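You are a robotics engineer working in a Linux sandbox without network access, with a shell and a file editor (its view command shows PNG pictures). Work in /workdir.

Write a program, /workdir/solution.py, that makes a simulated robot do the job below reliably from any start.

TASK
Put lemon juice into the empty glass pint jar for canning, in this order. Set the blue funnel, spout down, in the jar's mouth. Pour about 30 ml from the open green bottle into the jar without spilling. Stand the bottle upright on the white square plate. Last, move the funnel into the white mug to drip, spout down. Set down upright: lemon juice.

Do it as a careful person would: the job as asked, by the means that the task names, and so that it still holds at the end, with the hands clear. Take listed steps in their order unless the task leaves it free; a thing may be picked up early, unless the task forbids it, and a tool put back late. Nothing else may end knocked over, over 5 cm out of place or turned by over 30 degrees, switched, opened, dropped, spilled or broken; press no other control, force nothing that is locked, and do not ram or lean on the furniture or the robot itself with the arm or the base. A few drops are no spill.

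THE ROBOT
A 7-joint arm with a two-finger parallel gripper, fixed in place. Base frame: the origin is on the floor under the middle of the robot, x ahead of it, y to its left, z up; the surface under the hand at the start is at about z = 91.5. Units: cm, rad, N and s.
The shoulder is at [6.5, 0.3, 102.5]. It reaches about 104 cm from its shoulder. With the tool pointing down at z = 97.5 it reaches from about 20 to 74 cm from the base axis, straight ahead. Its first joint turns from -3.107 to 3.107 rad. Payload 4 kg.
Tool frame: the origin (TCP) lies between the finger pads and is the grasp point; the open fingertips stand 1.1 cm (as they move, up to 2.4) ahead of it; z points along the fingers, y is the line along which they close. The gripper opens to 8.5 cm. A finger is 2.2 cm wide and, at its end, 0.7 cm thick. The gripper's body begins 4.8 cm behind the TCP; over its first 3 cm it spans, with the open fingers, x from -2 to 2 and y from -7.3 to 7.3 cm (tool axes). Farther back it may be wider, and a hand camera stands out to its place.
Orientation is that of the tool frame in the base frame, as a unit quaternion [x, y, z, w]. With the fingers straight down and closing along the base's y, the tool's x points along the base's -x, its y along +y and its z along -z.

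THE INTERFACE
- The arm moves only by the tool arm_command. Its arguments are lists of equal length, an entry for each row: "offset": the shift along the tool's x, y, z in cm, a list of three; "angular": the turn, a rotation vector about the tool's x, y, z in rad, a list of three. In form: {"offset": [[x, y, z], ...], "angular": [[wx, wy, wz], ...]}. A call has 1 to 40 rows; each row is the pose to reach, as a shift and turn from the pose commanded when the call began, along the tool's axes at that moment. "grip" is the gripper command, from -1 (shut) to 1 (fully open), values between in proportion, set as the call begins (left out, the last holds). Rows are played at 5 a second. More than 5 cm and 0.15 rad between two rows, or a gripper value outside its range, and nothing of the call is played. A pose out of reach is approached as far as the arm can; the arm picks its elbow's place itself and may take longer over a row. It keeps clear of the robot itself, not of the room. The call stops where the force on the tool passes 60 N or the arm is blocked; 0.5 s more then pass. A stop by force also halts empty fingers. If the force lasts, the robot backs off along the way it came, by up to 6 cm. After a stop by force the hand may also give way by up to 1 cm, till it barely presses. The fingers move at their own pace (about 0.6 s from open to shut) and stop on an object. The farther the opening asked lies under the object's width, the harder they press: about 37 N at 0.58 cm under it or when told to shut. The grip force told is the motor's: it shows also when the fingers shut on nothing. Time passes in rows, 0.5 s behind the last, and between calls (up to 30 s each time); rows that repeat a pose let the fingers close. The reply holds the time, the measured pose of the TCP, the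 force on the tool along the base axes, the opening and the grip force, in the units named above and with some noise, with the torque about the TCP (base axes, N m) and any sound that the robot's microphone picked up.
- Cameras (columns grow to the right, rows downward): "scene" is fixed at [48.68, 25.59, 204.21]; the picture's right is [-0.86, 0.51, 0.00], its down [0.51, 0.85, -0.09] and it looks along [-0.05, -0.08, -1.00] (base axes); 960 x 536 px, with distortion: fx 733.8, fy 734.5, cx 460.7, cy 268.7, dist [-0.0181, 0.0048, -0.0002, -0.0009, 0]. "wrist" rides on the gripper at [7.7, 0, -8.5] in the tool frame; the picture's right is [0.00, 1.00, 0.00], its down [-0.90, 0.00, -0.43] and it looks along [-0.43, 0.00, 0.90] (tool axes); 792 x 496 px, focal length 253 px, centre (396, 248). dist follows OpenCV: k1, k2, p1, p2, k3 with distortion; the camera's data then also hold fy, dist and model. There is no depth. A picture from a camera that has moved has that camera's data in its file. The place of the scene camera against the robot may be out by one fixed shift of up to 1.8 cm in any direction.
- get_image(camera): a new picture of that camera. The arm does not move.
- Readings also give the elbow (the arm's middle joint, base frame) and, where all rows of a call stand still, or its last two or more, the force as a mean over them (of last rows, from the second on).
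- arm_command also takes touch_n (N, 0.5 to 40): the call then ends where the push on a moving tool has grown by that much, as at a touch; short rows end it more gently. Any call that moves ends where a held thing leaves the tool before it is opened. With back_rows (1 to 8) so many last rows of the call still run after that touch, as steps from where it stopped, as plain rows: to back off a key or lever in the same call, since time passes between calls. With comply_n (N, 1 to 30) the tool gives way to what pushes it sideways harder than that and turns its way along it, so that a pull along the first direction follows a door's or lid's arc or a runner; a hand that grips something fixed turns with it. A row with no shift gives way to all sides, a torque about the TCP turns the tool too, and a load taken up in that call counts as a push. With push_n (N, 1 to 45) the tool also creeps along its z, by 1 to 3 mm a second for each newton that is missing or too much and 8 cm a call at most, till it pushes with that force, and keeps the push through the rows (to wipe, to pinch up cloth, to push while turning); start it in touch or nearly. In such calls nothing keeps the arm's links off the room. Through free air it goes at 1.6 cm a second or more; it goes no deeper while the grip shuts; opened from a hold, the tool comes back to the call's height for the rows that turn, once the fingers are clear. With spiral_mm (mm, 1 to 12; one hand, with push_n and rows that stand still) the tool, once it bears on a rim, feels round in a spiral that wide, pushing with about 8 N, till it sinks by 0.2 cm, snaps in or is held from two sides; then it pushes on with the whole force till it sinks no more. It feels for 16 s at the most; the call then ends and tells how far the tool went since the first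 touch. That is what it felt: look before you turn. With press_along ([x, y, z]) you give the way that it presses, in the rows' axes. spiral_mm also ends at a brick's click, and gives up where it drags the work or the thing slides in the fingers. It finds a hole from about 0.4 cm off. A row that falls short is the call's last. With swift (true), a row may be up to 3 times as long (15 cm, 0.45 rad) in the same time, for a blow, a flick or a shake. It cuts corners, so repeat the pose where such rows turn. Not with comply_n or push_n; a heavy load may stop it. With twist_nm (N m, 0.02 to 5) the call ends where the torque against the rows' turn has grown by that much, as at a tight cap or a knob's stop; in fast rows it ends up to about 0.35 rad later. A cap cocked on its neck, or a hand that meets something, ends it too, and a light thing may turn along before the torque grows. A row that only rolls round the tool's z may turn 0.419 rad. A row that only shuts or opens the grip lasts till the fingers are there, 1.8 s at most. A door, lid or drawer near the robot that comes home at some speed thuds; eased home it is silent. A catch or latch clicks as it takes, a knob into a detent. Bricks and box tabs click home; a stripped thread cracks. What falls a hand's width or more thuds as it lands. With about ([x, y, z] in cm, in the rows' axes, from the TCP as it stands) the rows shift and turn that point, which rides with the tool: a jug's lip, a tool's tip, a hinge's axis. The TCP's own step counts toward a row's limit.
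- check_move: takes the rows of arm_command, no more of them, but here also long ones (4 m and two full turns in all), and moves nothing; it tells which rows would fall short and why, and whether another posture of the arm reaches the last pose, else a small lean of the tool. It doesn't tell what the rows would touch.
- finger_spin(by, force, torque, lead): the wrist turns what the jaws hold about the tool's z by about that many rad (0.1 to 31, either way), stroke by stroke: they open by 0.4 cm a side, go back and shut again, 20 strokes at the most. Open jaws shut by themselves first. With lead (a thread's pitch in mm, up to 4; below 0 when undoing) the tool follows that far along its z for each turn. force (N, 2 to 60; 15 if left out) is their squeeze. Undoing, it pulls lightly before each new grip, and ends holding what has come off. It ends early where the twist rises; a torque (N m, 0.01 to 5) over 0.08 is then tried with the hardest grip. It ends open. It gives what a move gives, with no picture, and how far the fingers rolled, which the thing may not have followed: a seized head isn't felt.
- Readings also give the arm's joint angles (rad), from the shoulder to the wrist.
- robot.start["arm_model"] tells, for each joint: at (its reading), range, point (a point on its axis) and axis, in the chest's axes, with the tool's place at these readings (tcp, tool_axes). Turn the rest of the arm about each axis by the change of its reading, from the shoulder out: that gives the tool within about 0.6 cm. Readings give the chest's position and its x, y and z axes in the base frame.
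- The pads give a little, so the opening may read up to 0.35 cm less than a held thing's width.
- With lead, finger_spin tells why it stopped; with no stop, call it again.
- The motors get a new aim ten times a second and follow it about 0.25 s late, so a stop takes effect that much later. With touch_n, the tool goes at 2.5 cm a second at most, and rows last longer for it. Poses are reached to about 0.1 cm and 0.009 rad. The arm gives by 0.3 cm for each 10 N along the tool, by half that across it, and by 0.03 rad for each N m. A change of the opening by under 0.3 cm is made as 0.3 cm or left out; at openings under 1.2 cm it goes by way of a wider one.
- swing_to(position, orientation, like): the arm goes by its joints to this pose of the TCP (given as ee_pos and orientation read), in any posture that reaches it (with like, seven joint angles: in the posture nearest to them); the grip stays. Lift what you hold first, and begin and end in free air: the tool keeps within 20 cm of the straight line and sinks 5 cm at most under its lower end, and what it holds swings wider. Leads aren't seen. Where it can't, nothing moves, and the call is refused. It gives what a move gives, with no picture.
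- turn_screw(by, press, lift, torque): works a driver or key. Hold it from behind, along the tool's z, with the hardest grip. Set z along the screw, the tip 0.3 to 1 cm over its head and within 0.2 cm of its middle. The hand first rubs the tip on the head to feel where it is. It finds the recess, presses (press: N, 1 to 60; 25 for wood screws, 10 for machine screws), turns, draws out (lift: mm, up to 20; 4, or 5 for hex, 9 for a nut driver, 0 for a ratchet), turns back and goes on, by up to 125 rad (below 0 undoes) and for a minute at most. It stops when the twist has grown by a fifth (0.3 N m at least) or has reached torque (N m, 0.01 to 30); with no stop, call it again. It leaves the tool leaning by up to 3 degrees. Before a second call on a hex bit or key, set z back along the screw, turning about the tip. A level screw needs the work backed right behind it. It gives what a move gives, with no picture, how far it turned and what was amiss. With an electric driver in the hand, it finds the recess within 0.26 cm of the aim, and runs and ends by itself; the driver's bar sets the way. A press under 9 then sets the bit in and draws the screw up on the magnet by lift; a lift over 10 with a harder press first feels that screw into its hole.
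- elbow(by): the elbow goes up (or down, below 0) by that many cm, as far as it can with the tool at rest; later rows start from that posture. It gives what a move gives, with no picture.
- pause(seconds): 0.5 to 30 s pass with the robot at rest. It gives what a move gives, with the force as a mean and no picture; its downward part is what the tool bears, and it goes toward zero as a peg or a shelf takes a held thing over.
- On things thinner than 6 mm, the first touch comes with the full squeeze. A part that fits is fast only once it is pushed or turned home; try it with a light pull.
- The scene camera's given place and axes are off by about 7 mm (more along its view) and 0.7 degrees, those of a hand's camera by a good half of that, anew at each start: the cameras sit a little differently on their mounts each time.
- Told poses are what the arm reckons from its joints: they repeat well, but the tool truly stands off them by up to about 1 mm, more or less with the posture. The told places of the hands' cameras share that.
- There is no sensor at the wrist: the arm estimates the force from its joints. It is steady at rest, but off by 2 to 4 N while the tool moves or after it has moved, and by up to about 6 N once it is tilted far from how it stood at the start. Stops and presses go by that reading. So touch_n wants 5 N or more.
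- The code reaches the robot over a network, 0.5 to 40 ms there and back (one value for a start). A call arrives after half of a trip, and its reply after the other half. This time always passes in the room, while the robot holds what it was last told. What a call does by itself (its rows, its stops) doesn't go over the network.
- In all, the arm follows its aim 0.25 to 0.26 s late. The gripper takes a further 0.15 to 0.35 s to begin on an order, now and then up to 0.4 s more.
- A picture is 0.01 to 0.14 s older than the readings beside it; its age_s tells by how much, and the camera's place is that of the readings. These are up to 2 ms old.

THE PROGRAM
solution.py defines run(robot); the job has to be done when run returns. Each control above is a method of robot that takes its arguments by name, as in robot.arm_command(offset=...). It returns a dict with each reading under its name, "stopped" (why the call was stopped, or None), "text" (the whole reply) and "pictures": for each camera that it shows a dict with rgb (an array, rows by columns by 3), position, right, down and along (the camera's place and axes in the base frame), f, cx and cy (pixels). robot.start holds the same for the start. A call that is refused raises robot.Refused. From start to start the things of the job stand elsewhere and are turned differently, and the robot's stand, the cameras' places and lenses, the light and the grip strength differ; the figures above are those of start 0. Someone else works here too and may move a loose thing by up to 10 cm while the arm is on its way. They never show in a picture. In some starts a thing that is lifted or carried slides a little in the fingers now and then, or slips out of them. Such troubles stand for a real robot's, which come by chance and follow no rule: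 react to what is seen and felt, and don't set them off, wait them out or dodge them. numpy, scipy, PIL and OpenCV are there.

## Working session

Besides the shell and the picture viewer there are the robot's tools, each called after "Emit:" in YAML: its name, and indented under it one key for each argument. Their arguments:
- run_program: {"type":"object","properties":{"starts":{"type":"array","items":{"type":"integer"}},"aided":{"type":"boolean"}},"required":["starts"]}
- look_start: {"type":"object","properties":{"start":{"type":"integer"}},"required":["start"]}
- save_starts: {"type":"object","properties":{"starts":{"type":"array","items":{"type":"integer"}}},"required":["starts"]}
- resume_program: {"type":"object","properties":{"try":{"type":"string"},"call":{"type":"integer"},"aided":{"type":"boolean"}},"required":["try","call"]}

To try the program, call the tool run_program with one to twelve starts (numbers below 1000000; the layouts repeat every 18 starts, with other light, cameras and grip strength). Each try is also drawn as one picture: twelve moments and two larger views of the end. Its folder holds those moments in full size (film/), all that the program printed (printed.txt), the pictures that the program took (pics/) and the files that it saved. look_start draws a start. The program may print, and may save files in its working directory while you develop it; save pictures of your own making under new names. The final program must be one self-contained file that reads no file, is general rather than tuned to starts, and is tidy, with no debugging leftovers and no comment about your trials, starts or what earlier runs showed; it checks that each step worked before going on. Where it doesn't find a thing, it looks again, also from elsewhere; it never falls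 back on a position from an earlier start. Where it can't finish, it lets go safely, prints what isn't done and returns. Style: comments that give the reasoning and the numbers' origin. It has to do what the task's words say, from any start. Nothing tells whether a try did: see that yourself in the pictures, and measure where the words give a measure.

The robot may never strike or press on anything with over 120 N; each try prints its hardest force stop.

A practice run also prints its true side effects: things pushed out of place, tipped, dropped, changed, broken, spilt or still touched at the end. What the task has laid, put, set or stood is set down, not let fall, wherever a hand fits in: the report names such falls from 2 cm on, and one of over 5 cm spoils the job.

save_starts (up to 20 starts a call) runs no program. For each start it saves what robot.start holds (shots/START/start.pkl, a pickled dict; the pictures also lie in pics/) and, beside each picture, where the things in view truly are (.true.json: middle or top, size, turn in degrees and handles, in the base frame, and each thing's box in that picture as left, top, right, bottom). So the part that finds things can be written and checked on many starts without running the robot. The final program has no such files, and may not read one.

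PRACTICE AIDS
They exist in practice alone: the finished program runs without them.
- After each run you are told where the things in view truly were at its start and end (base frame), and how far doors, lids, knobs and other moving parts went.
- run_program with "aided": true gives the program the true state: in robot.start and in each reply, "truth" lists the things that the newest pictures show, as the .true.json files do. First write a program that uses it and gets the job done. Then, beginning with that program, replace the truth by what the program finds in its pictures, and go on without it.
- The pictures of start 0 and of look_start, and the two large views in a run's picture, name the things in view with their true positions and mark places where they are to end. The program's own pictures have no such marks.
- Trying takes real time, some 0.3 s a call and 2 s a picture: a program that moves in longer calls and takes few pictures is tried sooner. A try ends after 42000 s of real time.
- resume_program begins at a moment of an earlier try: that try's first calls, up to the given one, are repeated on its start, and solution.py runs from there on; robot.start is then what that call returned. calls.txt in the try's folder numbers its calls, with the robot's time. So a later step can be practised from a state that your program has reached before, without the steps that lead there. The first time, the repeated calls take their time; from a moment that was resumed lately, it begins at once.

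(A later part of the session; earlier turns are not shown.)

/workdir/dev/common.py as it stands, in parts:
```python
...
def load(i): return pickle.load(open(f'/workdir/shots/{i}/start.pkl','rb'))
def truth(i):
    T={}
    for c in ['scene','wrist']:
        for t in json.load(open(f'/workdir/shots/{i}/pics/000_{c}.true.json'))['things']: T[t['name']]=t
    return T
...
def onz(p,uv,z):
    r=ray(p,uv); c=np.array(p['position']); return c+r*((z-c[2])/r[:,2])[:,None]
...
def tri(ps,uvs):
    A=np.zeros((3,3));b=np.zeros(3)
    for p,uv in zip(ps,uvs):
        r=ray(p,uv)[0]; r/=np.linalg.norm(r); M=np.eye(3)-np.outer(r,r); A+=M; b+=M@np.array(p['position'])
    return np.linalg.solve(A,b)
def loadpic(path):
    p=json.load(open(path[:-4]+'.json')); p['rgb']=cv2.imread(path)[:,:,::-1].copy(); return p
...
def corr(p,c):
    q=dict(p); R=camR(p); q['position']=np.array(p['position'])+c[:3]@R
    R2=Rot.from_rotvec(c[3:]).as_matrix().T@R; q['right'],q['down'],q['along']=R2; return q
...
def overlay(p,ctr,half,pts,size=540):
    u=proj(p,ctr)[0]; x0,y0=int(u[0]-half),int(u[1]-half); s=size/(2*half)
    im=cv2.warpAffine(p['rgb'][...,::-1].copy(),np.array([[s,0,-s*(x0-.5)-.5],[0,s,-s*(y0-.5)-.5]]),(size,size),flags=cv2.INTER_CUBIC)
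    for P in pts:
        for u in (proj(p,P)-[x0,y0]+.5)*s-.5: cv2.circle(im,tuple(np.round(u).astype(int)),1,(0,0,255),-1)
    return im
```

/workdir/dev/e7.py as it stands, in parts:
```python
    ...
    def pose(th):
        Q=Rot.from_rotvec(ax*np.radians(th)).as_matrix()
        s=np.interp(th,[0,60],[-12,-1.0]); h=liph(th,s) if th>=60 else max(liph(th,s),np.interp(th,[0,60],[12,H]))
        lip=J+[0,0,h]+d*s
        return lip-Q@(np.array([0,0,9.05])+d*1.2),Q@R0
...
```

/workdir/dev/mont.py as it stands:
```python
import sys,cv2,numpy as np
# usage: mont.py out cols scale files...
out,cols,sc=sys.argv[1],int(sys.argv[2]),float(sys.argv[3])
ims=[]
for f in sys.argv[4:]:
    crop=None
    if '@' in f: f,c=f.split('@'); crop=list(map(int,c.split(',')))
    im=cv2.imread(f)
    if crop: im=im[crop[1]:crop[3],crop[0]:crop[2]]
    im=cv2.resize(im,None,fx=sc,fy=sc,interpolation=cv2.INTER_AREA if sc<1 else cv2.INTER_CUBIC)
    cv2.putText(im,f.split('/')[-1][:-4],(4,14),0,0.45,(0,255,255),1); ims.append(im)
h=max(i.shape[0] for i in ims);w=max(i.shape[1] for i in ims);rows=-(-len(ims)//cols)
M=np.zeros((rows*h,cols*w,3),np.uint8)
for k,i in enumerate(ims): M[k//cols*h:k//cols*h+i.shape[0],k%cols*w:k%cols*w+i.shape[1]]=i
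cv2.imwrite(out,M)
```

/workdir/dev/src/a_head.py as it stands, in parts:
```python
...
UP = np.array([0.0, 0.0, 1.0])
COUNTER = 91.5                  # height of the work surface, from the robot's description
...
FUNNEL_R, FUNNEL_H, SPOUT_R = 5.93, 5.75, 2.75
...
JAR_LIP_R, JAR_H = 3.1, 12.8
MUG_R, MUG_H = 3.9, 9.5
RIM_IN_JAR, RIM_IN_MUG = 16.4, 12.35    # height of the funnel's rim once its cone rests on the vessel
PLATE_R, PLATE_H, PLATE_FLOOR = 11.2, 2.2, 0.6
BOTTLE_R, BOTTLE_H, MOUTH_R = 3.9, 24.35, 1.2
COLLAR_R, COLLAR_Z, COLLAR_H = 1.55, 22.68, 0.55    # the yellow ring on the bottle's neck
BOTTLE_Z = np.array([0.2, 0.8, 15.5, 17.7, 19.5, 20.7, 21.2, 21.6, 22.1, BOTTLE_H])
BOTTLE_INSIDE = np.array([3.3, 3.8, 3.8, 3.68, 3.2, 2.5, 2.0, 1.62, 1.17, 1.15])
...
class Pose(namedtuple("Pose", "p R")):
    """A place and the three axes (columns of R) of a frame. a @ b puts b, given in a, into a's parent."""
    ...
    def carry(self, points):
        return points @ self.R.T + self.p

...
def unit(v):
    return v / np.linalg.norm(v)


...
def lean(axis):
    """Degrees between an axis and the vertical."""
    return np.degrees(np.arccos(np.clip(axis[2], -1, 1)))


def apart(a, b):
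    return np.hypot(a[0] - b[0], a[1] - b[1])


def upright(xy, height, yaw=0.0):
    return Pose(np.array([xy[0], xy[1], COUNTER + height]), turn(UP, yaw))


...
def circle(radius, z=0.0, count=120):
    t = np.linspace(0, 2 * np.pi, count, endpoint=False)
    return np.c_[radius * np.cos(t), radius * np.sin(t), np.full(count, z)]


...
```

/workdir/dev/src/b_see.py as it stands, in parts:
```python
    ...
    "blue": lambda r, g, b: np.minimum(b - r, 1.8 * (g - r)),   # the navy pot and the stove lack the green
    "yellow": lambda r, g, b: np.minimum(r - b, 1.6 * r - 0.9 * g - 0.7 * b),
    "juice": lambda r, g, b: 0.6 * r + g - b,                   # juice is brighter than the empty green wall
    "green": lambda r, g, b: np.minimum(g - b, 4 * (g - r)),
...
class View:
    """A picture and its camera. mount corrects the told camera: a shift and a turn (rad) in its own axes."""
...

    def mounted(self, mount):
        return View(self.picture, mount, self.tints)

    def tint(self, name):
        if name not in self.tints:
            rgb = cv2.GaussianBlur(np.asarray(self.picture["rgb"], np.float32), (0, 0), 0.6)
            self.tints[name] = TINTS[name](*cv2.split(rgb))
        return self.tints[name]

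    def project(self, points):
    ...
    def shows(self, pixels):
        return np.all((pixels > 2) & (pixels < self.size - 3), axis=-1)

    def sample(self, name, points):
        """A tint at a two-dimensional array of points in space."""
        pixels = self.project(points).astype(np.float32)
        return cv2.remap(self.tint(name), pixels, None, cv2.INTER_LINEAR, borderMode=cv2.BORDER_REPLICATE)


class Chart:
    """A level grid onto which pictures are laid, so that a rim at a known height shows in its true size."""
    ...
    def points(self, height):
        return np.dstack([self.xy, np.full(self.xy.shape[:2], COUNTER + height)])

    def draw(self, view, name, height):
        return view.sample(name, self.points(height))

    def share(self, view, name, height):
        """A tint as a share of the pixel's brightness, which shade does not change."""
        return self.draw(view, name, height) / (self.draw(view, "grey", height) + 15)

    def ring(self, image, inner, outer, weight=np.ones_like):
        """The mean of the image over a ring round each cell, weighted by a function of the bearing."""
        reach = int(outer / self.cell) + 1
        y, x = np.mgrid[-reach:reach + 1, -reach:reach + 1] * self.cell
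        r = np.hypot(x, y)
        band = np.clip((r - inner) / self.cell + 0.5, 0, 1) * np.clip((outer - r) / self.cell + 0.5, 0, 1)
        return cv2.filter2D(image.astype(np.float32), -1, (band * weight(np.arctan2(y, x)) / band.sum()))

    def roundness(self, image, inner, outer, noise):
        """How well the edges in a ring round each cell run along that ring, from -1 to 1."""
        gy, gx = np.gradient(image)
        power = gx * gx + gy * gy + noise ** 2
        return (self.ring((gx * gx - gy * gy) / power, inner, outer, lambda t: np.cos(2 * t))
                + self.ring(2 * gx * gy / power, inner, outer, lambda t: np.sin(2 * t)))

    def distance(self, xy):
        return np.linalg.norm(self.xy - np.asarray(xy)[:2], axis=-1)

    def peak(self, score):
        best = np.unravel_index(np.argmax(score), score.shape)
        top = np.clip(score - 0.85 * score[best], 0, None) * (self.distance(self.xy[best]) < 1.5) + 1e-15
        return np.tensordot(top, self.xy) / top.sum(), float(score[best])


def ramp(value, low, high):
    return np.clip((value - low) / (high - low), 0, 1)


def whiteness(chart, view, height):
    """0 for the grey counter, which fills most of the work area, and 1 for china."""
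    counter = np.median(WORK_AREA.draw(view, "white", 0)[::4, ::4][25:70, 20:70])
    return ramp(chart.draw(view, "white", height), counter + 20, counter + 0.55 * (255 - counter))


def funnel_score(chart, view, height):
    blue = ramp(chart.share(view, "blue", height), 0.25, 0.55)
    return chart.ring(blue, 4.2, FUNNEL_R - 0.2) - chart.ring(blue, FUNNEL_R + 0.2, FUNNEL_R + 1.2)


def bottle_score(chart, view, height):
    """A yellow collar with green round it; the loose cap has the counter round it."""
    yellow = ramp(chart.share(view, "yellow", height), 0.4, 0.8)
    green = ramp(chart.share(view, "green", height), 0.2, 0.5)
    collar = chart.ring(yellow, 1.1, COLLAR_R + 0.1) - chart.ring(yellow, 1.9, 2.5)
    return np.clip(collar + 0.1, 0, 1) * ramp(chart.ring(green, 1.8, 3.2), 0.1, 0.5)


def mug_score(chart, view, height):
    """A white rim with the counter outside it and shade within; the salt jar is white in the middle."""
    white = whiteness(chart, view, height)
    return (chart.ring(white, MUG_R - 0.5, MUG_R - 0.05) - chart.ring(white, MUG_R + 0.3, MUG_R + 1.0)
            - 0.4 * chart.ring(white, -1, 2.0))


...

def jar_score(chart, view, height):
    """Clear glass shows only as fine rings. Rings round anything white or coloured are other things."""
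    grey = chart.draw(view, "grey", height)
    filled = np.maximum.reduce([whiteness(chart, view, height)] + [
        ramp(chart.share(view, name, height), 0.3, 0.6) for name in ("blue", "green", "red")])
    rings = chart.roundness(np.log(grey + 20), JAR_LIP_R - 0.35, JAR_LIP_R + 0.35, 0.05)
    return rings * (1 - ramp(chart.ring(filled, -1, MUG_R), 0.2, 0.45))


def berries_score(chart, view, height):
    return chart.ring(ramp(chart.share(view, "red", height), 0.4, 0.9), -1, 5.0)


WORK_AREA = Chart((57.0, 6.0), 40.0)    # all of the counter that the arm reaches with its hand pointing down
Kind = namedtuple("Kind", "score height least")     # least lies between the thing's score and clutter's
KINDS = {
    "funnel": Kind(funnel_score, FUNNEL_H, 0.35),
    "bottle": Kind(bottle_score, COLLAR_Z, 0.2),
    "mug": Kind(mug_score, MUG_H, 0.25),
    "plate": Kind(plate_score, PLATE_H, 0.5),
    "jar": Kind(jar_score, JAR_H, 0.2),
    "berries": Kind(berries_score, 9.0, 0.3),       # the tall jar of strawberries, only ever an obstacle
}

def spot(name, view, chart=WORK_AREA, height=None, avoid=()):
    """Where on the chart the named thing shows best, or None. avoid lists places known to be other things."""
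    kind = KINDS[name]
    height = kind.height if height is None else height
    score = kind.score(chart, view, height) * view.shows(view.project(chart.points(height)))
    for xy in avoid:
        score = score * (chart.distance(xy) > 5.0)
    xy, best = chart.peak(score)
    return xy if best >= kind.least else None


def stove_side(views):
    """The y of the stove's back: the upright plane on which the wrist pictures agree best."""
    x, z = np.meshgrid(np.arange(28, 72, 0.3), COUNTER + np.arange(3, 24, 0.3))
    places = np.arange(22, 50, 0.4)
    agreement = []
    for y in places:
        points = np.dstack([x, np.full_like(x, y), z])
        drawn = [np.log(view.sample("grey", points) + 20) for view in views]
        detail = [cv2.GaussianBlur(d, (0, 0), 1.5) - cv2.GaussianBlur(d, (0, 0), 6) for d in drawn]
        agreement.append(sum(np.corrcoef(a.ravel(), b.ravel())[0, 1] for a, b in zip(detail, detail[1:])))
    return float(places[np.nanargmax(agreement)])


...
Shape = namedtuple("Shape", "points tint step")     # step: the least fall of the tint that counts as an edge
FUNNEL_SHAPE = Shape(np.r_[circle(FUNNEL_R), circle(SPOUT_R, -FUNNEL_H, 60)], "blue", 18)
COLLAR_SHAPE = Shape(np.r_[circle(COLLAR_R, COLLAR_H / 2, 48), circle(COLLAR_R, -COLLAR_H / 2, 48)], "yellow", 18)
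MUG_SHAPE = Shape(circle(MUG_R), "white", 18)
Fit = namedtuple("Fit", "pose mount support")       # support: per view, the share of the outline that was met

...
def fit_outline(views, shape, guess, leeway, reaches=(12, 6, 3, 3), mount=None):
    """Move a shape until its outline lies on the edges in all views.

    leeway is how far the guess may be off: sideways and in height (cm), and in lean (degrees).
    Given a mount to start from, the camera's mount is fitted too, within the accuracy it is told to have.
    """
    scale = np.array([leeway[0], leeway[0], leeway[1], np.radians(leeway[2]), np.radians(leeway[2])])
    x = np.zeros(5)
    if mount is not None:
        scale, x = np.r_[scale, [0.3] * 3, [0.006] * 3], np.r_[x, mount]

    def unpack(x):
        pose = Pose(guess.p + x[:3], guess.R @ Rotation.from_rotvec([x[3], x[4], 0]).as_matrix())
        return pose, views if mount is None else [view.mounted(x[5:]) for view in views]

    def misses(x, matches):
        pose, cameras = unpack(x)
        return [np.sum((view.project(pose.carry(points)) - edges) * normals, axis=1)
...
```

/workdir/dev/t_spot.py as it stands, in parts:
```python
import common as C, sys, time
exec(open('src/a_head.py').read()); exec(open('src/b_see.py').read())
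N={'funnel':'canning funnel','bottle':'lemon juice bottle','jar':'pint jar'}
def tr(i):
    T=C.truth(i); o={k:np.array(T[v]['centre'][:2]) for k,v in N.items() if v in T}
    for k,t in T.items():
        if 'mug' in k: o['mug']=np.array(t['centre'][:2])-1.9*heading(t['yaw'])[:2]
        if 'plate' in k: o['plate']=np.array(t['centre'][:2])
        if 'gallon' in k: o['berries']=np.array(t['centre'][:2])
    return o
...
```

View /tmp/m.png

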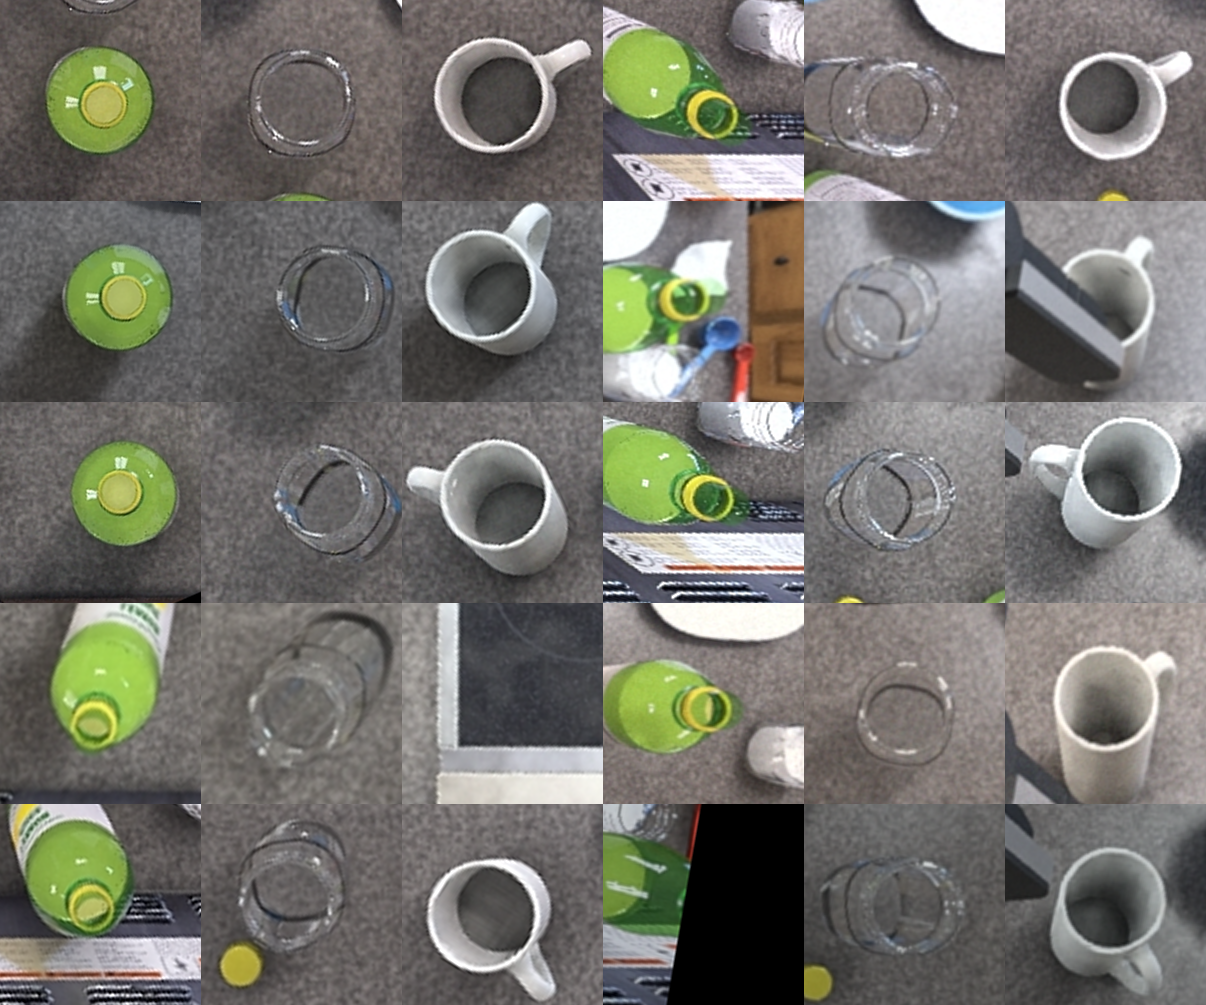

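```bash
cd /workdir/dev; python - <<'E'
s=open('src/b_see.py').read()
s=s.replace('''    "yellow": lambda r, g, b: np.minimum(r - b, 1.6 * r - 0.9 * g - 0.7 * b),
''','''    "yellow": lambda r, g, b: np.minimum.reduce([r - b, 2.5 * r - 2 * g, 3 * g - 2 * r]),   # not lime, not wood
''')
a=s.index('def bottle_score'); b=s.index('def mug_score')
s=s[:a]+'''def bottle_score(chart, view, height):
    """A lime disc as wide as the bottle; the green spoon and spatula are too narrow to fill one."""
    green = ramp(chart.share(view, "green", height), 0.3, 0.55)
    return chart.ring(green, -1, BOTTLE_R - 0.4) - 0.5 * chart.ring(green, BOTTLE_R + 0.3, BOTTLE_R + 1.5)


def collar_score(chart, view, height):
    yellow = ramp(chart.share(view, "yellow", height), 0.25, 0.7)
    return chart.ring(yellow, 1.1, COLLAR_R + 0.1) - chart.ring(yellow, 2.0, 2.6)


'''+s[b:]
s=s.replace('''    "bottle": Kind(bottle_score, COLLAR_Z, 0.2),
''','''    "bottle": Kind(bottle_score, 17.0, 0.35),
    "collar": Kind(collar_score, COLLAR_Z, 0.15),
''')
a=s.index('def spot('); b=s.index('def stove_side')
s=s[:a]+'''def rate(name, views, chart=WORK_AREA, height=None, avoid=()):
    """The best place for the named thing and its mean score there. avoid lists where other things stand."""
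    kind = KINDS[name]
    height = kind.height if height is None else height
    shown = [view.shows(view.project(chart.points(height))) for view in views]
    score = sum(kind.score(chart, view, height) * seen for view, seen in zip(views, shown))
    score = score / np.maximum(sum(shown), 0.6 * len(views))
    for xy in avoid:
        score = score * (chart.distance(xy) > 6.0)
    return chart.peak(score)


def spot(name, views, chart=WORK_AREA, height=None, avoid=()):
    """Where the named thing stands, or None if nothing on the chart looks enough like it."""
    xy, score = rate(name, views, chart, height, avoid)
    return xy if score >= KINDS[name].least else None


'''+s[b:]
s=s.replace('MUG_SHAPE = Shape(circle(MUG_R), "white", 18)\n','')
s=s.replace('''    def mounted(self, mount):
        return View(self.picture, mount, self.tints)
''','''    def mounted(self, mount):
        return View(self.picture, mount, self.tints)

    def shifted(self, xy):
        return self.mounted(np.r_[self.axes[:, :2] @ xy, 0, 0, 0])
''')
open('src/b_see.py','w').write(s)
E
cat > /tmp/t.py <<'E'
import sys; sys.path.insert(0,'/workdir/dev')
from t_spot import *
for i in range(12):
    t0=time.time(); T=tr(i); L=lambda n:View(C.loadpic(f'../runs/009_start{i}/pics/{n}.png'))
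    W=[L(n+'_wrist') for n in('004','007','010','012')]; S=L('005_scene')
    r=[rate('funnel',W,height=h) for h in (FUNNEL_H,RIM_IN_MUG,RIM_IN_JAR)]; xy=r[0][0]
    f=fit_outline(W,FUNNEL_SHAPE,upright(xy,FUNNEL_H),(1.5,.05,.3),mount=np.zeros(6))
    W=[v.mounted(f.mount) for v in W]; S=S.shifted(f.pose.p[:2]-spot('funnel',[S]))
    s=f'{i:2d} fun {[round(x[1],2) for x in r]} e{apart(f.pose.p,T["funnel"]):.2f} {f.support} '; V=W+[S]
    for k in ['bottle','mug','plate','jar','berries']:
        av=[T['mug'],T['funnel'],T['bottle']] if k=='jar' else []
        xy,b=rate(k,V,avoid=av); _,o=rate(k,V,avoid=av+[xy]+([xy+d for d in circle(6,0,8)[:,:2]] if k in('plate','berries') else []))
        s+=f'| {k[:3]} {b:.2f}/{o:.2f} '+(f'e{apart(xy,T[k]):.1f} ' if k in T else f'{xy.round()}')
        if k=='bottle':
            xy,b=rate('collar',W,Chart(xy,3.5,.1)); g=fit_outline(W,COLLAR_SHAPE,upright(xy,COLLAR_Z),(1,.3,.3),reaches=(3,2,2)); s+=f'col {b:.2f} e{apart(xy,T[k]):.2f} e{apart(g.pose.p,T[k]):.2f} z{g.pose.p[2]-COUNTER:.2f} '
    print(s,'wall',round(stove_side(W)-T['plate'][1]-1.7,1),round(time.time()-t0,1))
v=View(C.load(0)['pictures']['scene'])
ps=[C.loadpic(f'../runs/009_start{i}/pics/005_scene.png') for i in (0,4,3)]
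print(C.tri(ps[:1]+[C.loadpic('../runs/009_start0/pics/004_wrist.png')],[[700,137],[303,447]]), C.onz(ps[0],[[700,137]],70))
p=[C.loadpic(f'../runs/009_start0/pics/{n}_wrist.png') for n in('004','007','012')]
print(C.onz(p[0],[[598,100],[660,165],[630,150]],93), C.onz(p[2],[[560,80],[620,140]],93))
E
python /tmp/t.py
```

```text
 0 fun [0.94, 0.24, 0.16] e0.01 [1. 1. 1. 1.] | bot 0.72/0.20 e0.1 col 0.45 e0.09 e0.13 z22.71 | mug 0.51/0.12 e0.2 | pla 0.84/0.37 e0.1 | jar 0.30/0.14 e0.1 | ber 0.67/0.32 [89. -2.] wall 36.2 4.5Traceback (most recent call last):
  File "/tmp/t.py", line 5, in <module>
    W=[L(n+'_wrist') for n in('004','007','010','012')]; S=L('005_scene')
       ~^^^^^^^^^^^^
  File "/tmp/t.py", line 4, in <lambda>
    t0=time.time(); T=tr(i); L=lambda n:View(C.loadpic(f'../runs/009_start{i}/pics/{n}.png'))
                                             ~~~~~~~~~^^^^^^^^^^^^^^^^^^^^^^^^^^^^^^^^^^^^^^
  File "/workdir/dev/common.py", line 29, in loadpic
    p=json.load(open(path[:-4]+'.json')); p['rgb']=cv2.imread(path)[:,:,::-1].copy(); return p
                ~~~~^^^^^^^^^^^^^^^^^^^
FileNotFoundError: [Errno 2] No such file or directory: '../runs/009_start1/pics/010_wrist.json'
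```

```bash
cd /workdir/dev; sed -i "s|W=\[L(n+'_wrist') for n in('004','007','010','012')\]|W=[View(C.loadpic(f)) for f in sorted(__import__('glob').glob(f'../runs/009_start{i}/pics/*_wrist.png'))[1:]]|; s|for n in('004','007','012')|for n in('004','007','012')|" /tmp/t.py; python /tmp/t.py; cat ../runs/009_start0/calls.txt | cut -c1-150
```

```text
 0 fun [0.94, 0.24, 0.16] e0.01 [1. 1. 1. 1.] | bot 0.72/0.20 e0.1 col 0.45 e0.09 e0.13 z22.71 | mug 0.51/0.12 e0.2 | pla 0.84/0.37 e0.1 | jar 0.30/0.14 e0.1 | ber 0.67/0.32 [89. -2.] wall 36.2 4.0
 1 fun [0.71, 0.22, 0.14] e0.18 [1.   0.37 0.51 1.  ] | bot 0.81/0.14 e0.5 col 0.34 e0.27 e0.30 z22.79 | mug 0.49/0.11 e0.0 | pla 0.77/0.26 e0.3 | jar 0.28/0.17 e0.3 | ber 0.58/0.29 [ 89. -12.] wall 36.2 3.9
 2 fun [0.81, 0.24, 0.17] e0.03 [1.   0.44 0.56 1.  ] | bot 0.74/0.17 e0.2 col 0.41 e0.08 e0.04 z22.81 | mug 0.47/0.12 e0.2 | pla 0.82/0.34 e0.2 | jar 0.26/0.14 e0.4 | ber 0.64/0.29 [89. -7.] wall 36.0 3.9
 3 fun [0.95, 0.24, 0.16] e0.10 [1. 1. 1. 1.] | bot 0.80/0.13 e0.2 col 0.24 e0.11 e0.15 z22.77 | mug 0.56/0.15 e0.1 | pla 0.85/0.33 e0.2 | jar 0.27/0.25 e0.1 | ber 0.53/0.33 [96. -7.] wall 35.6 4.3
 4 fun [0.84, 0.21, 0.14] e0.30 [1.   0.66 0.67 1.  ] | bot 0.77/0.18 e0.3 col 0.34 e0.33 e0.33 z22.74 | mug 0.57/0.12 e0.2 | pla 0.86/0.30 e0.1 | jar 0.25/0.21 e0.3 | ber 0.60/0.36 [96. -7.] wall 36.0 3.8
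 5 fun [0.74, 0.24, 0.16] e0.19 [1.  0.5 0.4 1. ] | bot 0.75/0.09 e0.3 col 0.52 e0.37 e0.38 z22.78 | mug 0.54/0.11 e0.2 | pla 0.75/0.25 e0.4 | jar 0.26/0.13 e0.3 | ber 0.70/0.36 [ 89. -12.] wall 35.8 3.7
 6 fun [0.76, 0.23, 0.16] e0.05 [1.   0.48 0.45 1.  ] | bot 0.78/0.11 e0.1 col 0.53 e0.10 e0.11 z22.80 | mug 0.41/0.10 e0.3 | pla 0.81/0.32 e0.2 | jar 0.21/0.14 e0.2 | ber 0.61/0.27 [89. -7.] wall 36.0 4.0
 7 fun [0.79, 0.24, 0.17] e0.12 [1.   0.48 0.47 1.  ] | bot 0.79/0.15 e0.4 col 0.46 e0.04 e0.04 z22.73 | mug 0.34/0.12 e0.1 | pla 0.78/0.26 e0.2 | jar 0.22/0.19 e0.1 | ber 0.68/0.30 [ 89. -12.] wall 36.2 3.8
 8 fun [0.8, 0.25, 0.17] e0.20 [1.   0.9  0.57 1.  ] | bot 0.77/0.16 e0.0 col 0.43 e0.19 e0.17 z22.73 | mug 0.55/0.08 e0.2 | pla 0.80/0.24 e0.2 | jar 0.23/0.23 e0.2 | ber 0.68/0.38 [ 90. -12.] wall 36.2 3.9
 9 fun [0.73, 0.24, 0.15] e0.12 [1.   0.99 0.36 1.  ] | bot 0.73/0.31 e0.7 col 0.26 e0.28 e0.55 z22.33 | mug 0.46/0.13 e0.2 | pla 0.86/0.18 e0.2 | jar 0.25/0.21 e0.2 | ber 0.59/0.30 [94. -7.] wall 36.0 3.7
10 fun [0.79, 0.23, 0.17] e0.22 [0.73 0.4  0.53 1.  ] | bot 0.77/0.16 e0.4 col 0.42 e0.14 e0.17 z22.50 | mug 0.55/0.13 e0.3 | pla 0.76/0.36 e0.4 | jar 0.22/0.19 e0.1 | ber 0.69/0.28 [90. -7.] wall 36.4 3.7
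11 fun [0.86, 0.21, 0.16] e0.11 [1.   0.5  0.78 1.  ] | bot 0.74/0.16 e0.2 col 0.41 e0.18 e0.17 z22.73 | mug 0.65/0.12 e0.2 | pla 0.82/0.42 e0.2 | jar 0.23/0.16 e0.2 | ber 0.60/0.25 [89. -2.] wall 36.2 3.6
[-5.065 17.258 76.773] [[-9.008 16.514 70.   ]]
[[ 71.529 -47.201  93.   ]
 [ 56.61  -57.909  93.   ]
 [ 59.937 -52.288  93.   ]] [[ 74.274 -48.042  93.   ]
 [ 58.855 -54.377  93.   ]]
1 1.4 s arm_command
2 10.2 s swing_to
3 10.2 s get_image
4 10.2 s get_image
5 13.3 s arm_command
6 13.3 s get_image
7 15.8 s arm_command
8 15.8 s get_image
9 18.7 s arm_command
10 18.8 s get_image
```

```bash
cd /workdir/dev; cat > /tmp/t.py <<'E'
import sys,glob; sys.path.insert(0,'/workdir/dev')
from t_spot import *
def js(chart,view,height,mode):
    grey = chart.draw(view, "grey", height)
    counter = np.median(WORK_AREA.draw(view, "grey", 0)[::4, ::4][25:70, 20:70])
    filled = np.maximum.reduce([whiteness(chart, view, height),ramp(grey/counter,.65,.45)] + [ramp(chart.share(view, name, height), 0.3, 0.6) for name in ("blue", "green", "red")])
    g=np.log(grey+20)
    if mode&1: g=g-cv2.GaussianBlur(g,(0,0),.4/chart.cell)
    rings = chart.roundness(g, JAR_LIP_R - 0.35, JAR_LIP_R + 0.35, 0.03 if mode&1 else .05)
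    if mode&2: rings=np.minimum(rings,.33)
    return rings * (1 - ramp(chart.ring(filled, -1, MUG_R), 0.2, 0.45))
for i in range(12):
    T=tr(i); W=[View(C.loadpic(f)) for f in sorted(glob.glob(f'../runs/009_start{i}/pics/*_wrist.png'))[1:]]; S=View(C.loadpic(f'../runs/009_start{i}/pics/005_scene.png'))
    f=fit_outline(W,FUNNEL_SHAPE,upright(spot('funnel',W),FUNNEL_H),(1.5,.05,.3),mount=np.zeros(6))
    W=[v.mounted(f.mount) for v in W]; S=S.shifted(f.pose.p[:2]-spot('funnel',[S])); V=W+[S]; s=f'{i:2d}'
    for mode in range(4):
        KINDS['jar']=Kind(lambda c,v,h:js(c,v,h,mode),JAR_H,.1)
        av=[T['mug'],T['funnel'],T['bottle']]; xy,b=rate('jar',V,avoid=av); xo,o=rate('jar',V,avoid=av+[xy])
        s+=f'| {b:.2f}/{o:.2f} e{apart(xy,T["jar"]):.1f} {(xo-T["plate"]+[70.3,-1.7]).round().astype(int)}'
    print(s)
E
python /tmp/t.py
```

```text
 0| 0.28/0.12 e0.1 [25 37]| 0.31/0.12 e0.1 [25  0]| 0.27/0.12 e0.1 [25 37]| 0.28/0.12 e0.1 [25  0]
 1| 0.28/0.13 e0.3 [50 51]| 0.27/0.13 e0.2 [19 28]| 0.28/0.13 e0.3 [50 51]| 0.27/0.13 e0.2 [19 28]
 2| 0.25/0.10 e0.4 [86 18]| 0.27/0.11 e0.4 [ 19 -28]| 0.24/0.10 e0.3 [86 18]| 0.26/0.11 e0.3 [ 19 -28]
 3| 0.27/0.14 e0.1 [25 36]| 0.26/0.14 e0.1 [84  4]| 0.27/0.14 e0.1 [25 36]| 0.26/0.14 e0.1 [84  4]
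 4| 0.23/0.12 e0.3 [25 35]| 0.21/0.13 e0.3 [25 35]| 0.23/0.12 e0.3 [25 35]| 0.21/0.13 e0.3 [25 35]
 5| 0.26/0.12 e0.3 [87  3]| 0.27/0.13 e0.3 [87  3]| 0.26/0.12 e0.3 [87  3]| 0.27/0.13 e0.3 [87  3]
 6| 0.21/0.12 e0.2 [26 21]| 0.20/0.12 e0.0 [26 22]| 0.21/0.12 e0.2 [26 21]| 0.20/0.12 e0.0 [26 22]
 7| 0.22/0.10 e0.1 [93  1]| 0.24/0.11 e0.2 [86  5]| 0.22/0.10 e0.1 [93  1]| 0.24/0.11 e0.2 [86  5]
 8| 0.23/0.10 e0.2 [19 27]| 0.21/0.12 e0.3 [19 27]| 0.23/0.10 e0.2 [19 27]| 0.21/0.12 e0.3 [19 27]
 9| 0.24/0.16 e0.2 [25 36]| 0.21/0.16 e0.2 [25 36]| 0.23/0.16 e0.2 [25 36]| 0.21/0.16 e0.2 [25 36]
10| 0.21/0.12 e0.1 [25  4]| 0.23/0.13 e0.2 [25  4]| 0.21/0.12 e0.1 [25  4]| 0.22/0.13 e0.2 [25  4]
11| 0.22/0.14 e0.2 [60 41]| 0.20/0.12 e0.0 [24 36]| 0.22/0.14 e0.2 [60 41]| 0.20/0.12 e0.0 [24 36]
```

```bash
cd /workdir/dev; python - <<'E'
s=open('src/b_see.py').read()
a=s.index('def jar_score'); b=s.index('def berries_score')
s=s[:a]+'''def jar_score(chart, view, height):
    """Clear glass shows only as fine rings. Rings round anything white, black or coloured are other things."""
    grey = chart.draw(view, "grey", height)
    tinted = [ramp(chart.share(view, name, height), 0.3, 0.6) for name in ("blue", "green", "red")]
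    filled = np.maximum.reduce(tinted + [whiteness(chart, view, height), ramp(grey / counter_grey(view), 0.65, 0.45)])
    rings = chart.roundness(np.log(grey + 20), JAR_LIP_R - 0.35, JAR_LIP_R + 0.35, chart.cell / 4)
    return rings * (1 - ramp(chart.ring(filled, -1, MUG_R), 0.2, 0.45))


'''+s[b:]
a=s.index('def whiteness'); b=s.index('def funnel_score')
s=s[:a]+'''def counter_grey(view):
    """The brightness of the counter, which fills most of the space in front of the robot."""
    points = Chart((48.0, 6.0), 20.0, cell=1.0).points(0)
    shown = view.shows(view.project(points))
    return np.median(view.sample("grey", points)[shown] if shown.any() else view.tint("grey"))


def whiteness(chart, view, height):
    """0 for the counter and 1 for china."""
    counter = counter_grey(view)
    return ramp(chart.draw(view, "white", height), counter + 15, counter + 0.55 * (255 - counter))


'''+s[b:]
s=s.replace('Kind(jar_score, JAR_H, 0.2)','Kind(jar_score, JAR_H, 0.16)').replace('Kind(mug_score, MUG_H, 0.25)','Kind(mug_score, MUG_H, 0.2)').replace('Kind(berries_score, 9.0, 0.3)','Kind(berries_score, 9.0, 0.42)').replace('Kind(plate_score, PLATE_H, 0.5)','Kind(plate_score, PLATE_H, 0.55)').replace('Kind(bottle_score, 17.0, 0.35)','Kind(bottle_score, 17.0, 0.42)')
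s+='''def juice_surface(view, collar, axis):
    """The middle of the juice's surface in the upright bottle, or None.

    The far arc of the surface is used: the label can hide the near one. Its place in the picture gives the
    height and its width the distance, so that a bottle which has slipped in the fingers still reads true.
    """
    away = unit((collar - view.place) * [1, 1, 0])

    def arc(level):
        points = circle(np.interp(level, BOTTLE_Z, BOTTLE_INSIDE))
        return points[points @ away > -0.6 * BOTTLE_R]

    def middle(level):
        return collar + axis * (level - COLLAR_Z)

    def contrast(level):
        inside, outside = view.sample("juice", middle(level) + np.array([0.97, 1.03])[:, None, None] * arc(level))
        return np.percentile(inside - outside, 35)

    level = max(np.arange(10.0, 19.5, 0.05), key=contrast)
    for _ in range(2):
        fit = fit_outline([view], Shape(arc(level), "juice", 12), Pose(middle(level), np.eye(3)), (0.5, 0.5, 0.01),
                          reaches=(4, 2.5, 2))
        level = COLLAR_Z - np.linalg.norm(collar - fit.pose.p)
    return fit.pose.p if fit.support[0] > 0.4 else None


'''
open('src/b_see.py','w').write(s)
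E
cat > /tmp/t.py <<'E'
import sys,glob; sys.path.insert(0,'/workdir/dev')
from t_spot import *
out=[]
for run,names,pitch,h in [('008',['036','055','074'],5,15.3),('005',None,12,14)]:
    fs=sorted(glob.glob(f'../runs/{run}_start14/pics/*_wrist.png'))
    for f in fs:
        v=View(C.loadpic(f))
        if abs(v.axes[0,2])>.03 or (names and f[-13:-10] not in names): continue
        R=v.axes.T@np.array([[0,1,0],[-.902,0,-.431],[-.431,0,.902]]); p=v.place-R@[7.7,0,-8.5]
        c=fit_outline([v],COLLAR_SHAPE,Pose(p+UP*(COLLAR_Z-h),np.eye(3)),(1,1,.01),reaches=(25,10,4,3))
        j=juice_surface(v,c.pose.p,UP)
        if j is None: print(f,None); continue
        lev=COLLAR_Z-np.linalg.norm(c.pose.p-j)
        print(f[-13:-10],(c.pose.p-p)@R,c.support,(j-p)@R,round(lev,3),round(lean(unit(c.pose.p-j)),2))
        if run=='008': out.append(C.overlay(v.picture,c.pose.p*.4+j*.6,200,[c.pose.carry(COLLAR_SHAPE.points),j+circle(np.interp(lev,BOTTLE_Z,BOTTLE_INSIDE))[::2]]))
cv2.imwrite('/tmp/m.png',np.hstack(out))
E
python /tmp/t.py
```

```text
036 [7.285 0.168 0.76 ] [0.52] [ 2.049 -0.05   0.007] 17.384 13.74
../runs/008_start14/pics/055_wrist.png None
074 [7.254 0.14  0.995] [0.44] [ 1.123 -0.078  0.301] 16.504 11.58
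052 [ 8.739 -0.014 -1.857] [0.62] [ 3.559 -0.049 -0.919] 17.414 1.74
070 [ 8.74   0.009 -1.831] [0.64] [ 3.565 -0.041 -0.995] 17.435 2.96
088 [ 8.738 -0.014 -1.851] [0.66] [ 3.5   -0.035 -1.026] 17.376 3.12
106 [ 8.72   0.096 -1.972] [0.62] [ 3.354 -0.008 -1.075] 17.238 2.4
124 [ 8.71   0.152 -2.042] [0.63] [ 2.977 -0.035 -0.95 ] 16.839 1.94
126 [ 8.738  0.38  -1.824] [0.4] [ 3.16   0.032 -0.874] 17.009 4.42
145 [ 8.745 -0.03  -1.805] [0.65] [ 2.568 -0.037 -0.865] 16.43 3.51
162 [ 8.713 -0.028 -2.037] [0.67] [ 1.99  -0.061 -0.747] 15.833 0.78
179 [ 8.702  0.166 -2.078] [0.59] [ 1.001 -0.05  -0.518] 14.817 1.4
196 [ 8.719  0.197 -1.958] [0.66] [-1.008 -0.038  0.216] 12.706 1.32
198 [ 8.752  0.149 -1.73 ] [0.53] [-1.052 -0.056  0.47 ] 12.627 1.19
```

View /tmp/m.png

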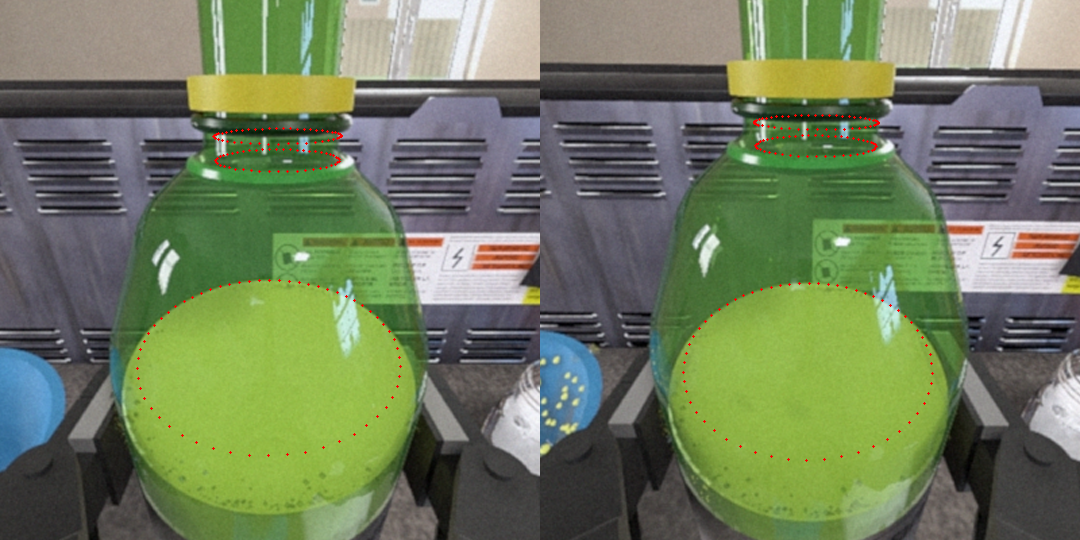

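```bash
cd /workdir/dev; cat ../runs/008_start14/pics/036_wrist.json; echo; cat > /tmp/t.py <<'E'
import sys,glob; sys.path.insert(0,'/workdir/dev')
from t_spot import *
T=tr(14); L=lambda n,r='003':View(C.loadpic(f'../runs/{r}_start14/pics/{n}_wrist.png'))
W=[L('000'),L('003'),L('006')]
f=fit_outline(W,FUNNEL_SHAPE,upright(T['funnel'],FUNNEL_H),(.05,.05,.3),mount=np.zeros(6),reaches=(20,12,6,3,3)); print(f)
for n in ['025','028','031']:
    v=L(n).mounted(f.mount); c=fit_outline([v],COLLAR_SHAPE,upright(T['bottle'],COLLAR_Z),(1,1,.01),reaches=(25,10,4,3)); print(n,v.place,c.pose.p-[*T['bottle'],COUNTER],c.support)
v=L('036','008'); print(v.place,v.axes)
print(C.truth(14)['lemon juice bottle'])
E
python /tmp/t.py; grep -o "foot_top_z.*" ../runs/008_start14/printed.txt
```

```text
{"position": [53.8, 4.58, 119.23], "right": [1.0, 0.0008, -0.0075], "down": [-0.0059, -0.5122, -0.8588], "along": [-0.0046, 0.8589, -0.5122], "f": 253.0, "cx": 396.0, "cy": 248.0, "age_s": 0.032}
Fit(pose=Pose(p=array([51.471, -3.041, 97.253]), R=array([[ 1.   ,  0.   ,  0.005],
       [ 0.   ,  1.   , -0.006],
       [-0.005,  0.006,  1.   ]])), mount=array([-0.002, -0.001,  1.45 , -0.011,  0.002,  0.008]), support=array([0.48, 0.93, 0.86]))
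025 [ 54.382   5.752 124.689] [-0.003  0.121 22.639] [0.68]
028 [ 56.042  10.423 115.709] [ 1.806  3.575 22.254] [0.59]
031 [ 59.093  18.572 113.859] [ 0.028  0.148 23.061] [0.18]
[ 53.8    4.58 119.23] [[ 1.     0.001 -0.007]
 [-0.006 -0.512 -0.859]
 [-0.005  0.859 -0.512]]
{'name': 'lemon juice bottle', 'centre': [61.0, 23.8, 103.7], 'size': [7.8, 7.8, 24.4], 'yaw': 33.0, 'tilt': 0, 'foot_top_z': [91.5, 115.8], 'box': [430, 291, 502, 447]}
foot_top_z': [91.3, 99.6]}
foot_top_z': [109.4, 117.6]}
foot_top_z': [103.0, 111.3]}
foot_top_z': [91.5, 104.3]}
foot_top_z': [102.1, 108.0]}
foot_top_z': [91.5, 104.3]}
foot_top_z': [91.5, 115.9]}
foot_top_z': [96.4, 120.8]}
foot_top_z': [95.6, 120.1]}
```

```bash
cd /workdir/dev; cat > /tmp/t.py <<'E'
import sys,glob; sys.path.insert(0,'/workdir/dev')
from t_spot import *
for i in range(12):
    W=[View(C.loadpic(f)) for f in sorted(glob.glob(f'../runs/009_start{i}/pics/*_wrist.png'))[1:]]
    f=fit_outline(W,FUNNEL_SHAPE,upright(spot('funnel',W),FUNNEL_H),(1.5,.05,.3),mount=np.zeros(6)); print(i,f.mount[:3],np.degrees(f.mount[3:]))
print(np.load('cal0.npy'))
E
python /tmp/t.py; python mont.py /tmp/m.png 6 1 $(for i in 0 1 2 3 4 5 6 7 8 9 13 14; do echo ../shots/$i/pics/000_wrist.png@150,250,420,496; done)
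```

```text
0 [0.196 0.236 0.497] [0.043 0.473 0.273]
1 [-0.608 -0.003 -0.895] [0.411 0.4   0.01 ]
2 [-0.391  0.381  0.028] [-0.172  0.085 -0.16 ]
3 [-0.079 -0.444 -0.118] [0.117 0.155 0.262]
4 [-0.228 -0.118 -0.241] [-0.317  0.053  0.189]
5 [-0.2    0.252  0.03 ] [-0.126  0.126 -0.172]
6 [0.045 0.24  0.047] [0.028 0.492 0.047]
7 [-0.002  0.41   0.373] [ 0.035  0.056 -0.07 ]
8 [-0.276 -0.212  0.757] [0.063 0.003 0.222]
9 [0.29  0.186 0.292] [-0.644 -0.174  0.306]
10 [-0.482  0.118  0.245] [0.293 0.44  0.284]
11 [-0.435 -0.003 -0.225] [0.186 0.549 0.045]
[ 0.35   0.217  0.526 -0.003  0.003  0.004]
```

View /tmp/m.png

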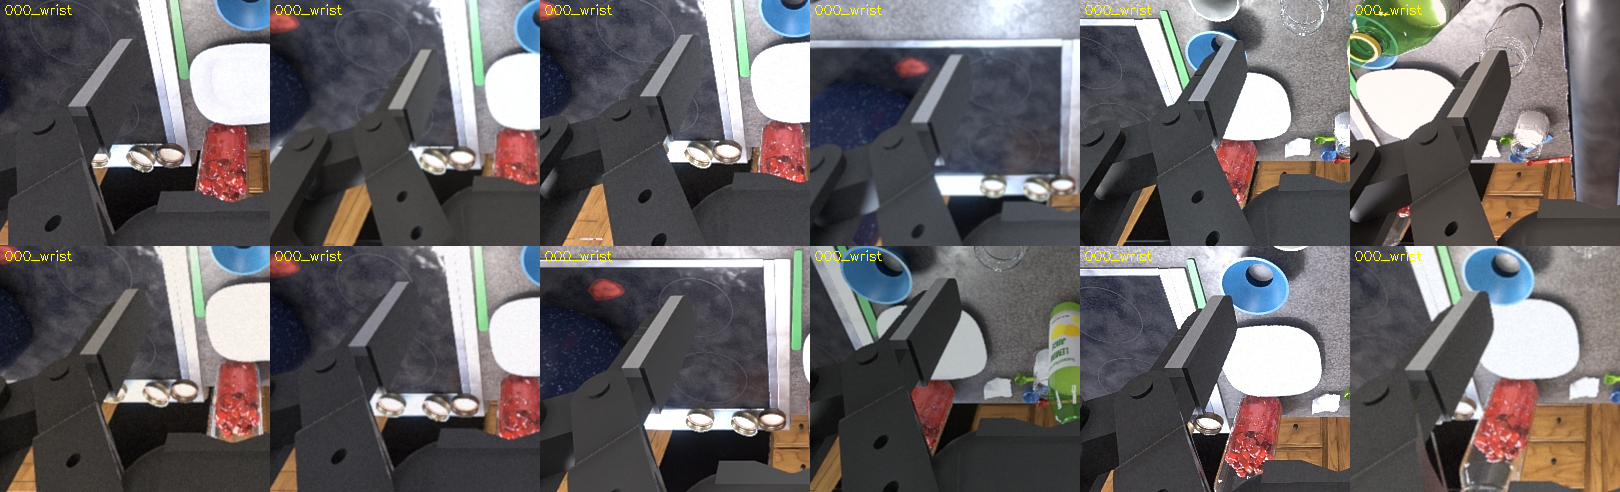

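```bash
cd /workdir/dev; python - <<'E'
s=open('src/b_see.py').read()
s=s.replace("[0.3] * 3, [0.006] * 3]","0.35, 0.35, 0.8, [0.006] * 3]")
a=s.index('def juice_surface')
s=s[:a]+'''def collar_in(view, guess, within):
    """The middle of the bottle's collar in a close view, no farther than within from a guessed pose; or None."""
    expected = cv2.convexHull(view.project(guess.carry(COLLAR_SHAPE.points)).astype(np.float32))
    depth = (guess.p - view.place) @ view.axes[2]
    yellow = view.tint("yellow") / (view.tint("grey") + 15) > 0.35
    _, _, stats, middles = cv2.connectedComponentsWithStats(yellow.astype(np.uint8))
    sizes = stats[:, cv2.CC_STAT_AREA] / cv2.contourArea(expected)
    shifts = (middles - (expected.min(0) + expected.max(0)) / 2) / view.focal * depth
    fits = [fit_outline([view], COLLAR_SHAPE, guess.shifted(shift @ view.axes[:2]), (1.0, 1.0, 0.01), (8, 5, 3, 2))
            for size, shift in zip(sizes, shifts) if 0.2 < size < 3 and np.linalg.norm(shift) < within]
    fits = [fit for fit in fits if fit.support[0] > 0.55 and np.linalg.norm(fit.pose.p - guess.p) < within]
    return max(fits, key=lambda fit: fit.support[0]).pose.p if fits else None


'''+s[a:]
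open('src/b_see.py','w').write(s)
E
cat > /tmp/t.py <<'E'
import sys,glob; sys.path.insert(0,'/workdir/dev')
from t_spot import *
T=tr(14); L=lambda n,r='003':View(C.loadpic(f'../runs/{r}_start14/pics/{n}_wrist.png'))
W=[L('000'),L('003'),L('006')]
f=fit_outline(W,FUNNEL_SHAPE,upright(T['funnel'],FUNNEL_H),(.05,.05,.3),mount=np.zeros(6),reaches=(30,20,12,6,3,3)); print(f.mount,f.support); M=f.mount
for n in ['025','028','031']:
    c=collar_in(L(n).mounted(M),upright(T['bottle'],COLLAR_Z),2); print(n,c if c is None else c-[*T['bottle'],COUNTER])
out=[]
for run,names,pitch,h in [('008',['036','055','074'],5,15.3),('005',None,12,14)]:
    fs=sorted(glob.glob(f'../runs/{run}_start14/pics/*_wrist.png'))
    for f in fs:
        v=View(C.loadpic(f))
        if abs(v.axes[0,2])>.03 or (names and f[-13:-10] not in names): continue
        R=v.axes.T@np.array([[0,1,0],[-.902,0,-.431],[-.431,0,.902]]); p=v.place-R@[7.7,0,-8.5]; v=v.mounted(M)
        c=collar_in(v,Pose(p+UP*(COLLAR_Z-h),np.eye(3)),2.5)
        j=None if c is None else juice_surface(v,c,UP)
        if j is None: print(f,c,None); continue
        lev=COLLAR_Z-np.linalg.norm(c-j)
        print(f[-13:-10],(c-p),(j-p),round(lev,3),round(lean(unit(c-j)),2))
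        if f[-13:-10] in('036','074','179'): out.append(C.overlay(C.corr(v.picture,M),c*.4+j*.6,200,[c+COLLAR_SHAPE.points,j+circle(np.interp(lev,BOTTLE_Z,BOTTLE_INSIDE))[::2]]))
cv2.imwrite('/tmp/m.png',np.hstack(out))
E
python /tmp/t.py
```

```text
[-0.008 -0.001  1.49  -0.011  0.002  0.007] [0.49 0.93 0.86]
025 [ 0.006  0.145 22.615]
028 None
031 None
036 [0.096 1.089 7.533] [-0.05   0.816  1.391] 16.53 2.88
055 [0.104 1.403 7.534] [-0.059  0.923  1.167] 16.293 4.55
074 [0.087 1.418 7.533] [-0.083  0.983  0.497] 15.628 3.8
../runs/005_start14/pics/052_wrist.png None None
../runs/005_start14/pics/070_wrist.png None None
../runs/005_start14/pics/088_wrist.png None None
../runs/005_start14/pics/106_wrist.png None None
../runs/005_start14/pics/124_wrist.png None None
../runs/005_start14/pics/126_wrist.png None None
../runs/005_start14/pics/145_wrist.png None None
../runs/005_start14/pics/162_wrist.png None None
../runs/005_start14/pics/179_wrist.png None None
../runs/005_start14/pics/196_wrist.png None None
../runs/005_start14/pics/198_wrist.png None None
```

View /tmp/m.png

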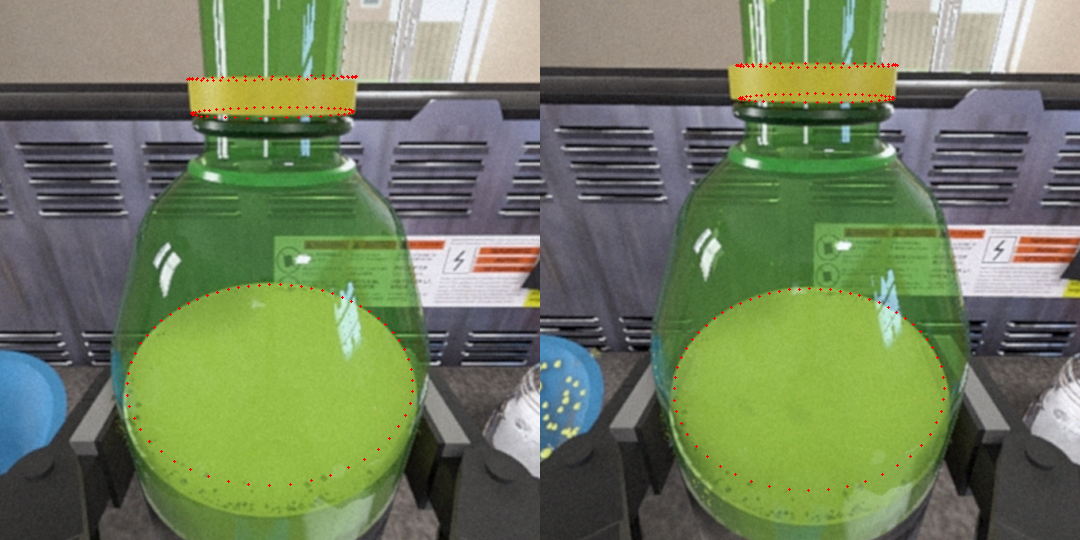

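```bash
cd /workdir/dev; cat > /tmp/t.py <<'E'
import sys,glob; sys.path.insert(0,'/workdir/dev')
from t_spot import *
T=tr(14); L=lambda n,r='003':View(C.loadpic(f'../runs/{r}_start14/pics/{n}_wrist.png'))
M=np.array([-0.008,-0.001,1.49,-0.011,0.002,0.007])
# rectify onto the plane through the axis that faces the camera (silhouette radius = r/sqrt(1-r^2/d^2))
out=[]
for v,B in [(L('025'),np.r_[T['bottle'],COUNTER]),(L('028'),np.r_[T['bottle'],COUNTER]),(L('036','008'),np.array([53.85,12.4,95.45]))]:
    v=v.mounted(M); d=unit((B-v.place)*[1,1,0]); s=np.cross(d,UP); D=apart(B,v.place)
    r,z=np.meshgrid(np.arange(-5,5,.02),np.arange(26,8,-.02))
    P=B+(r*np.sqrt(1-(r/D)**2))[...,None]*s-(r*r/D)[...,None]*d+z[...,None]*UP
    im=cv2.remap(v.picture['rgb'],v.project(P).astype(np.float32),None,cv2.INTER_CUBIC)[...,::-1].copy()
    for k in range(0,900,50): im[k,::4]=(0,0,255); cv2.putText(im,str(26-k//50),(2,k+12),0,.45,(0,255,255))
    im[::4,::50]=(0,0,255); out.append(im)
cv2.imwrite('/tmp/m.png',np.hstack(out))
E
python /tmp/t.py
```

```text
(no output)
```

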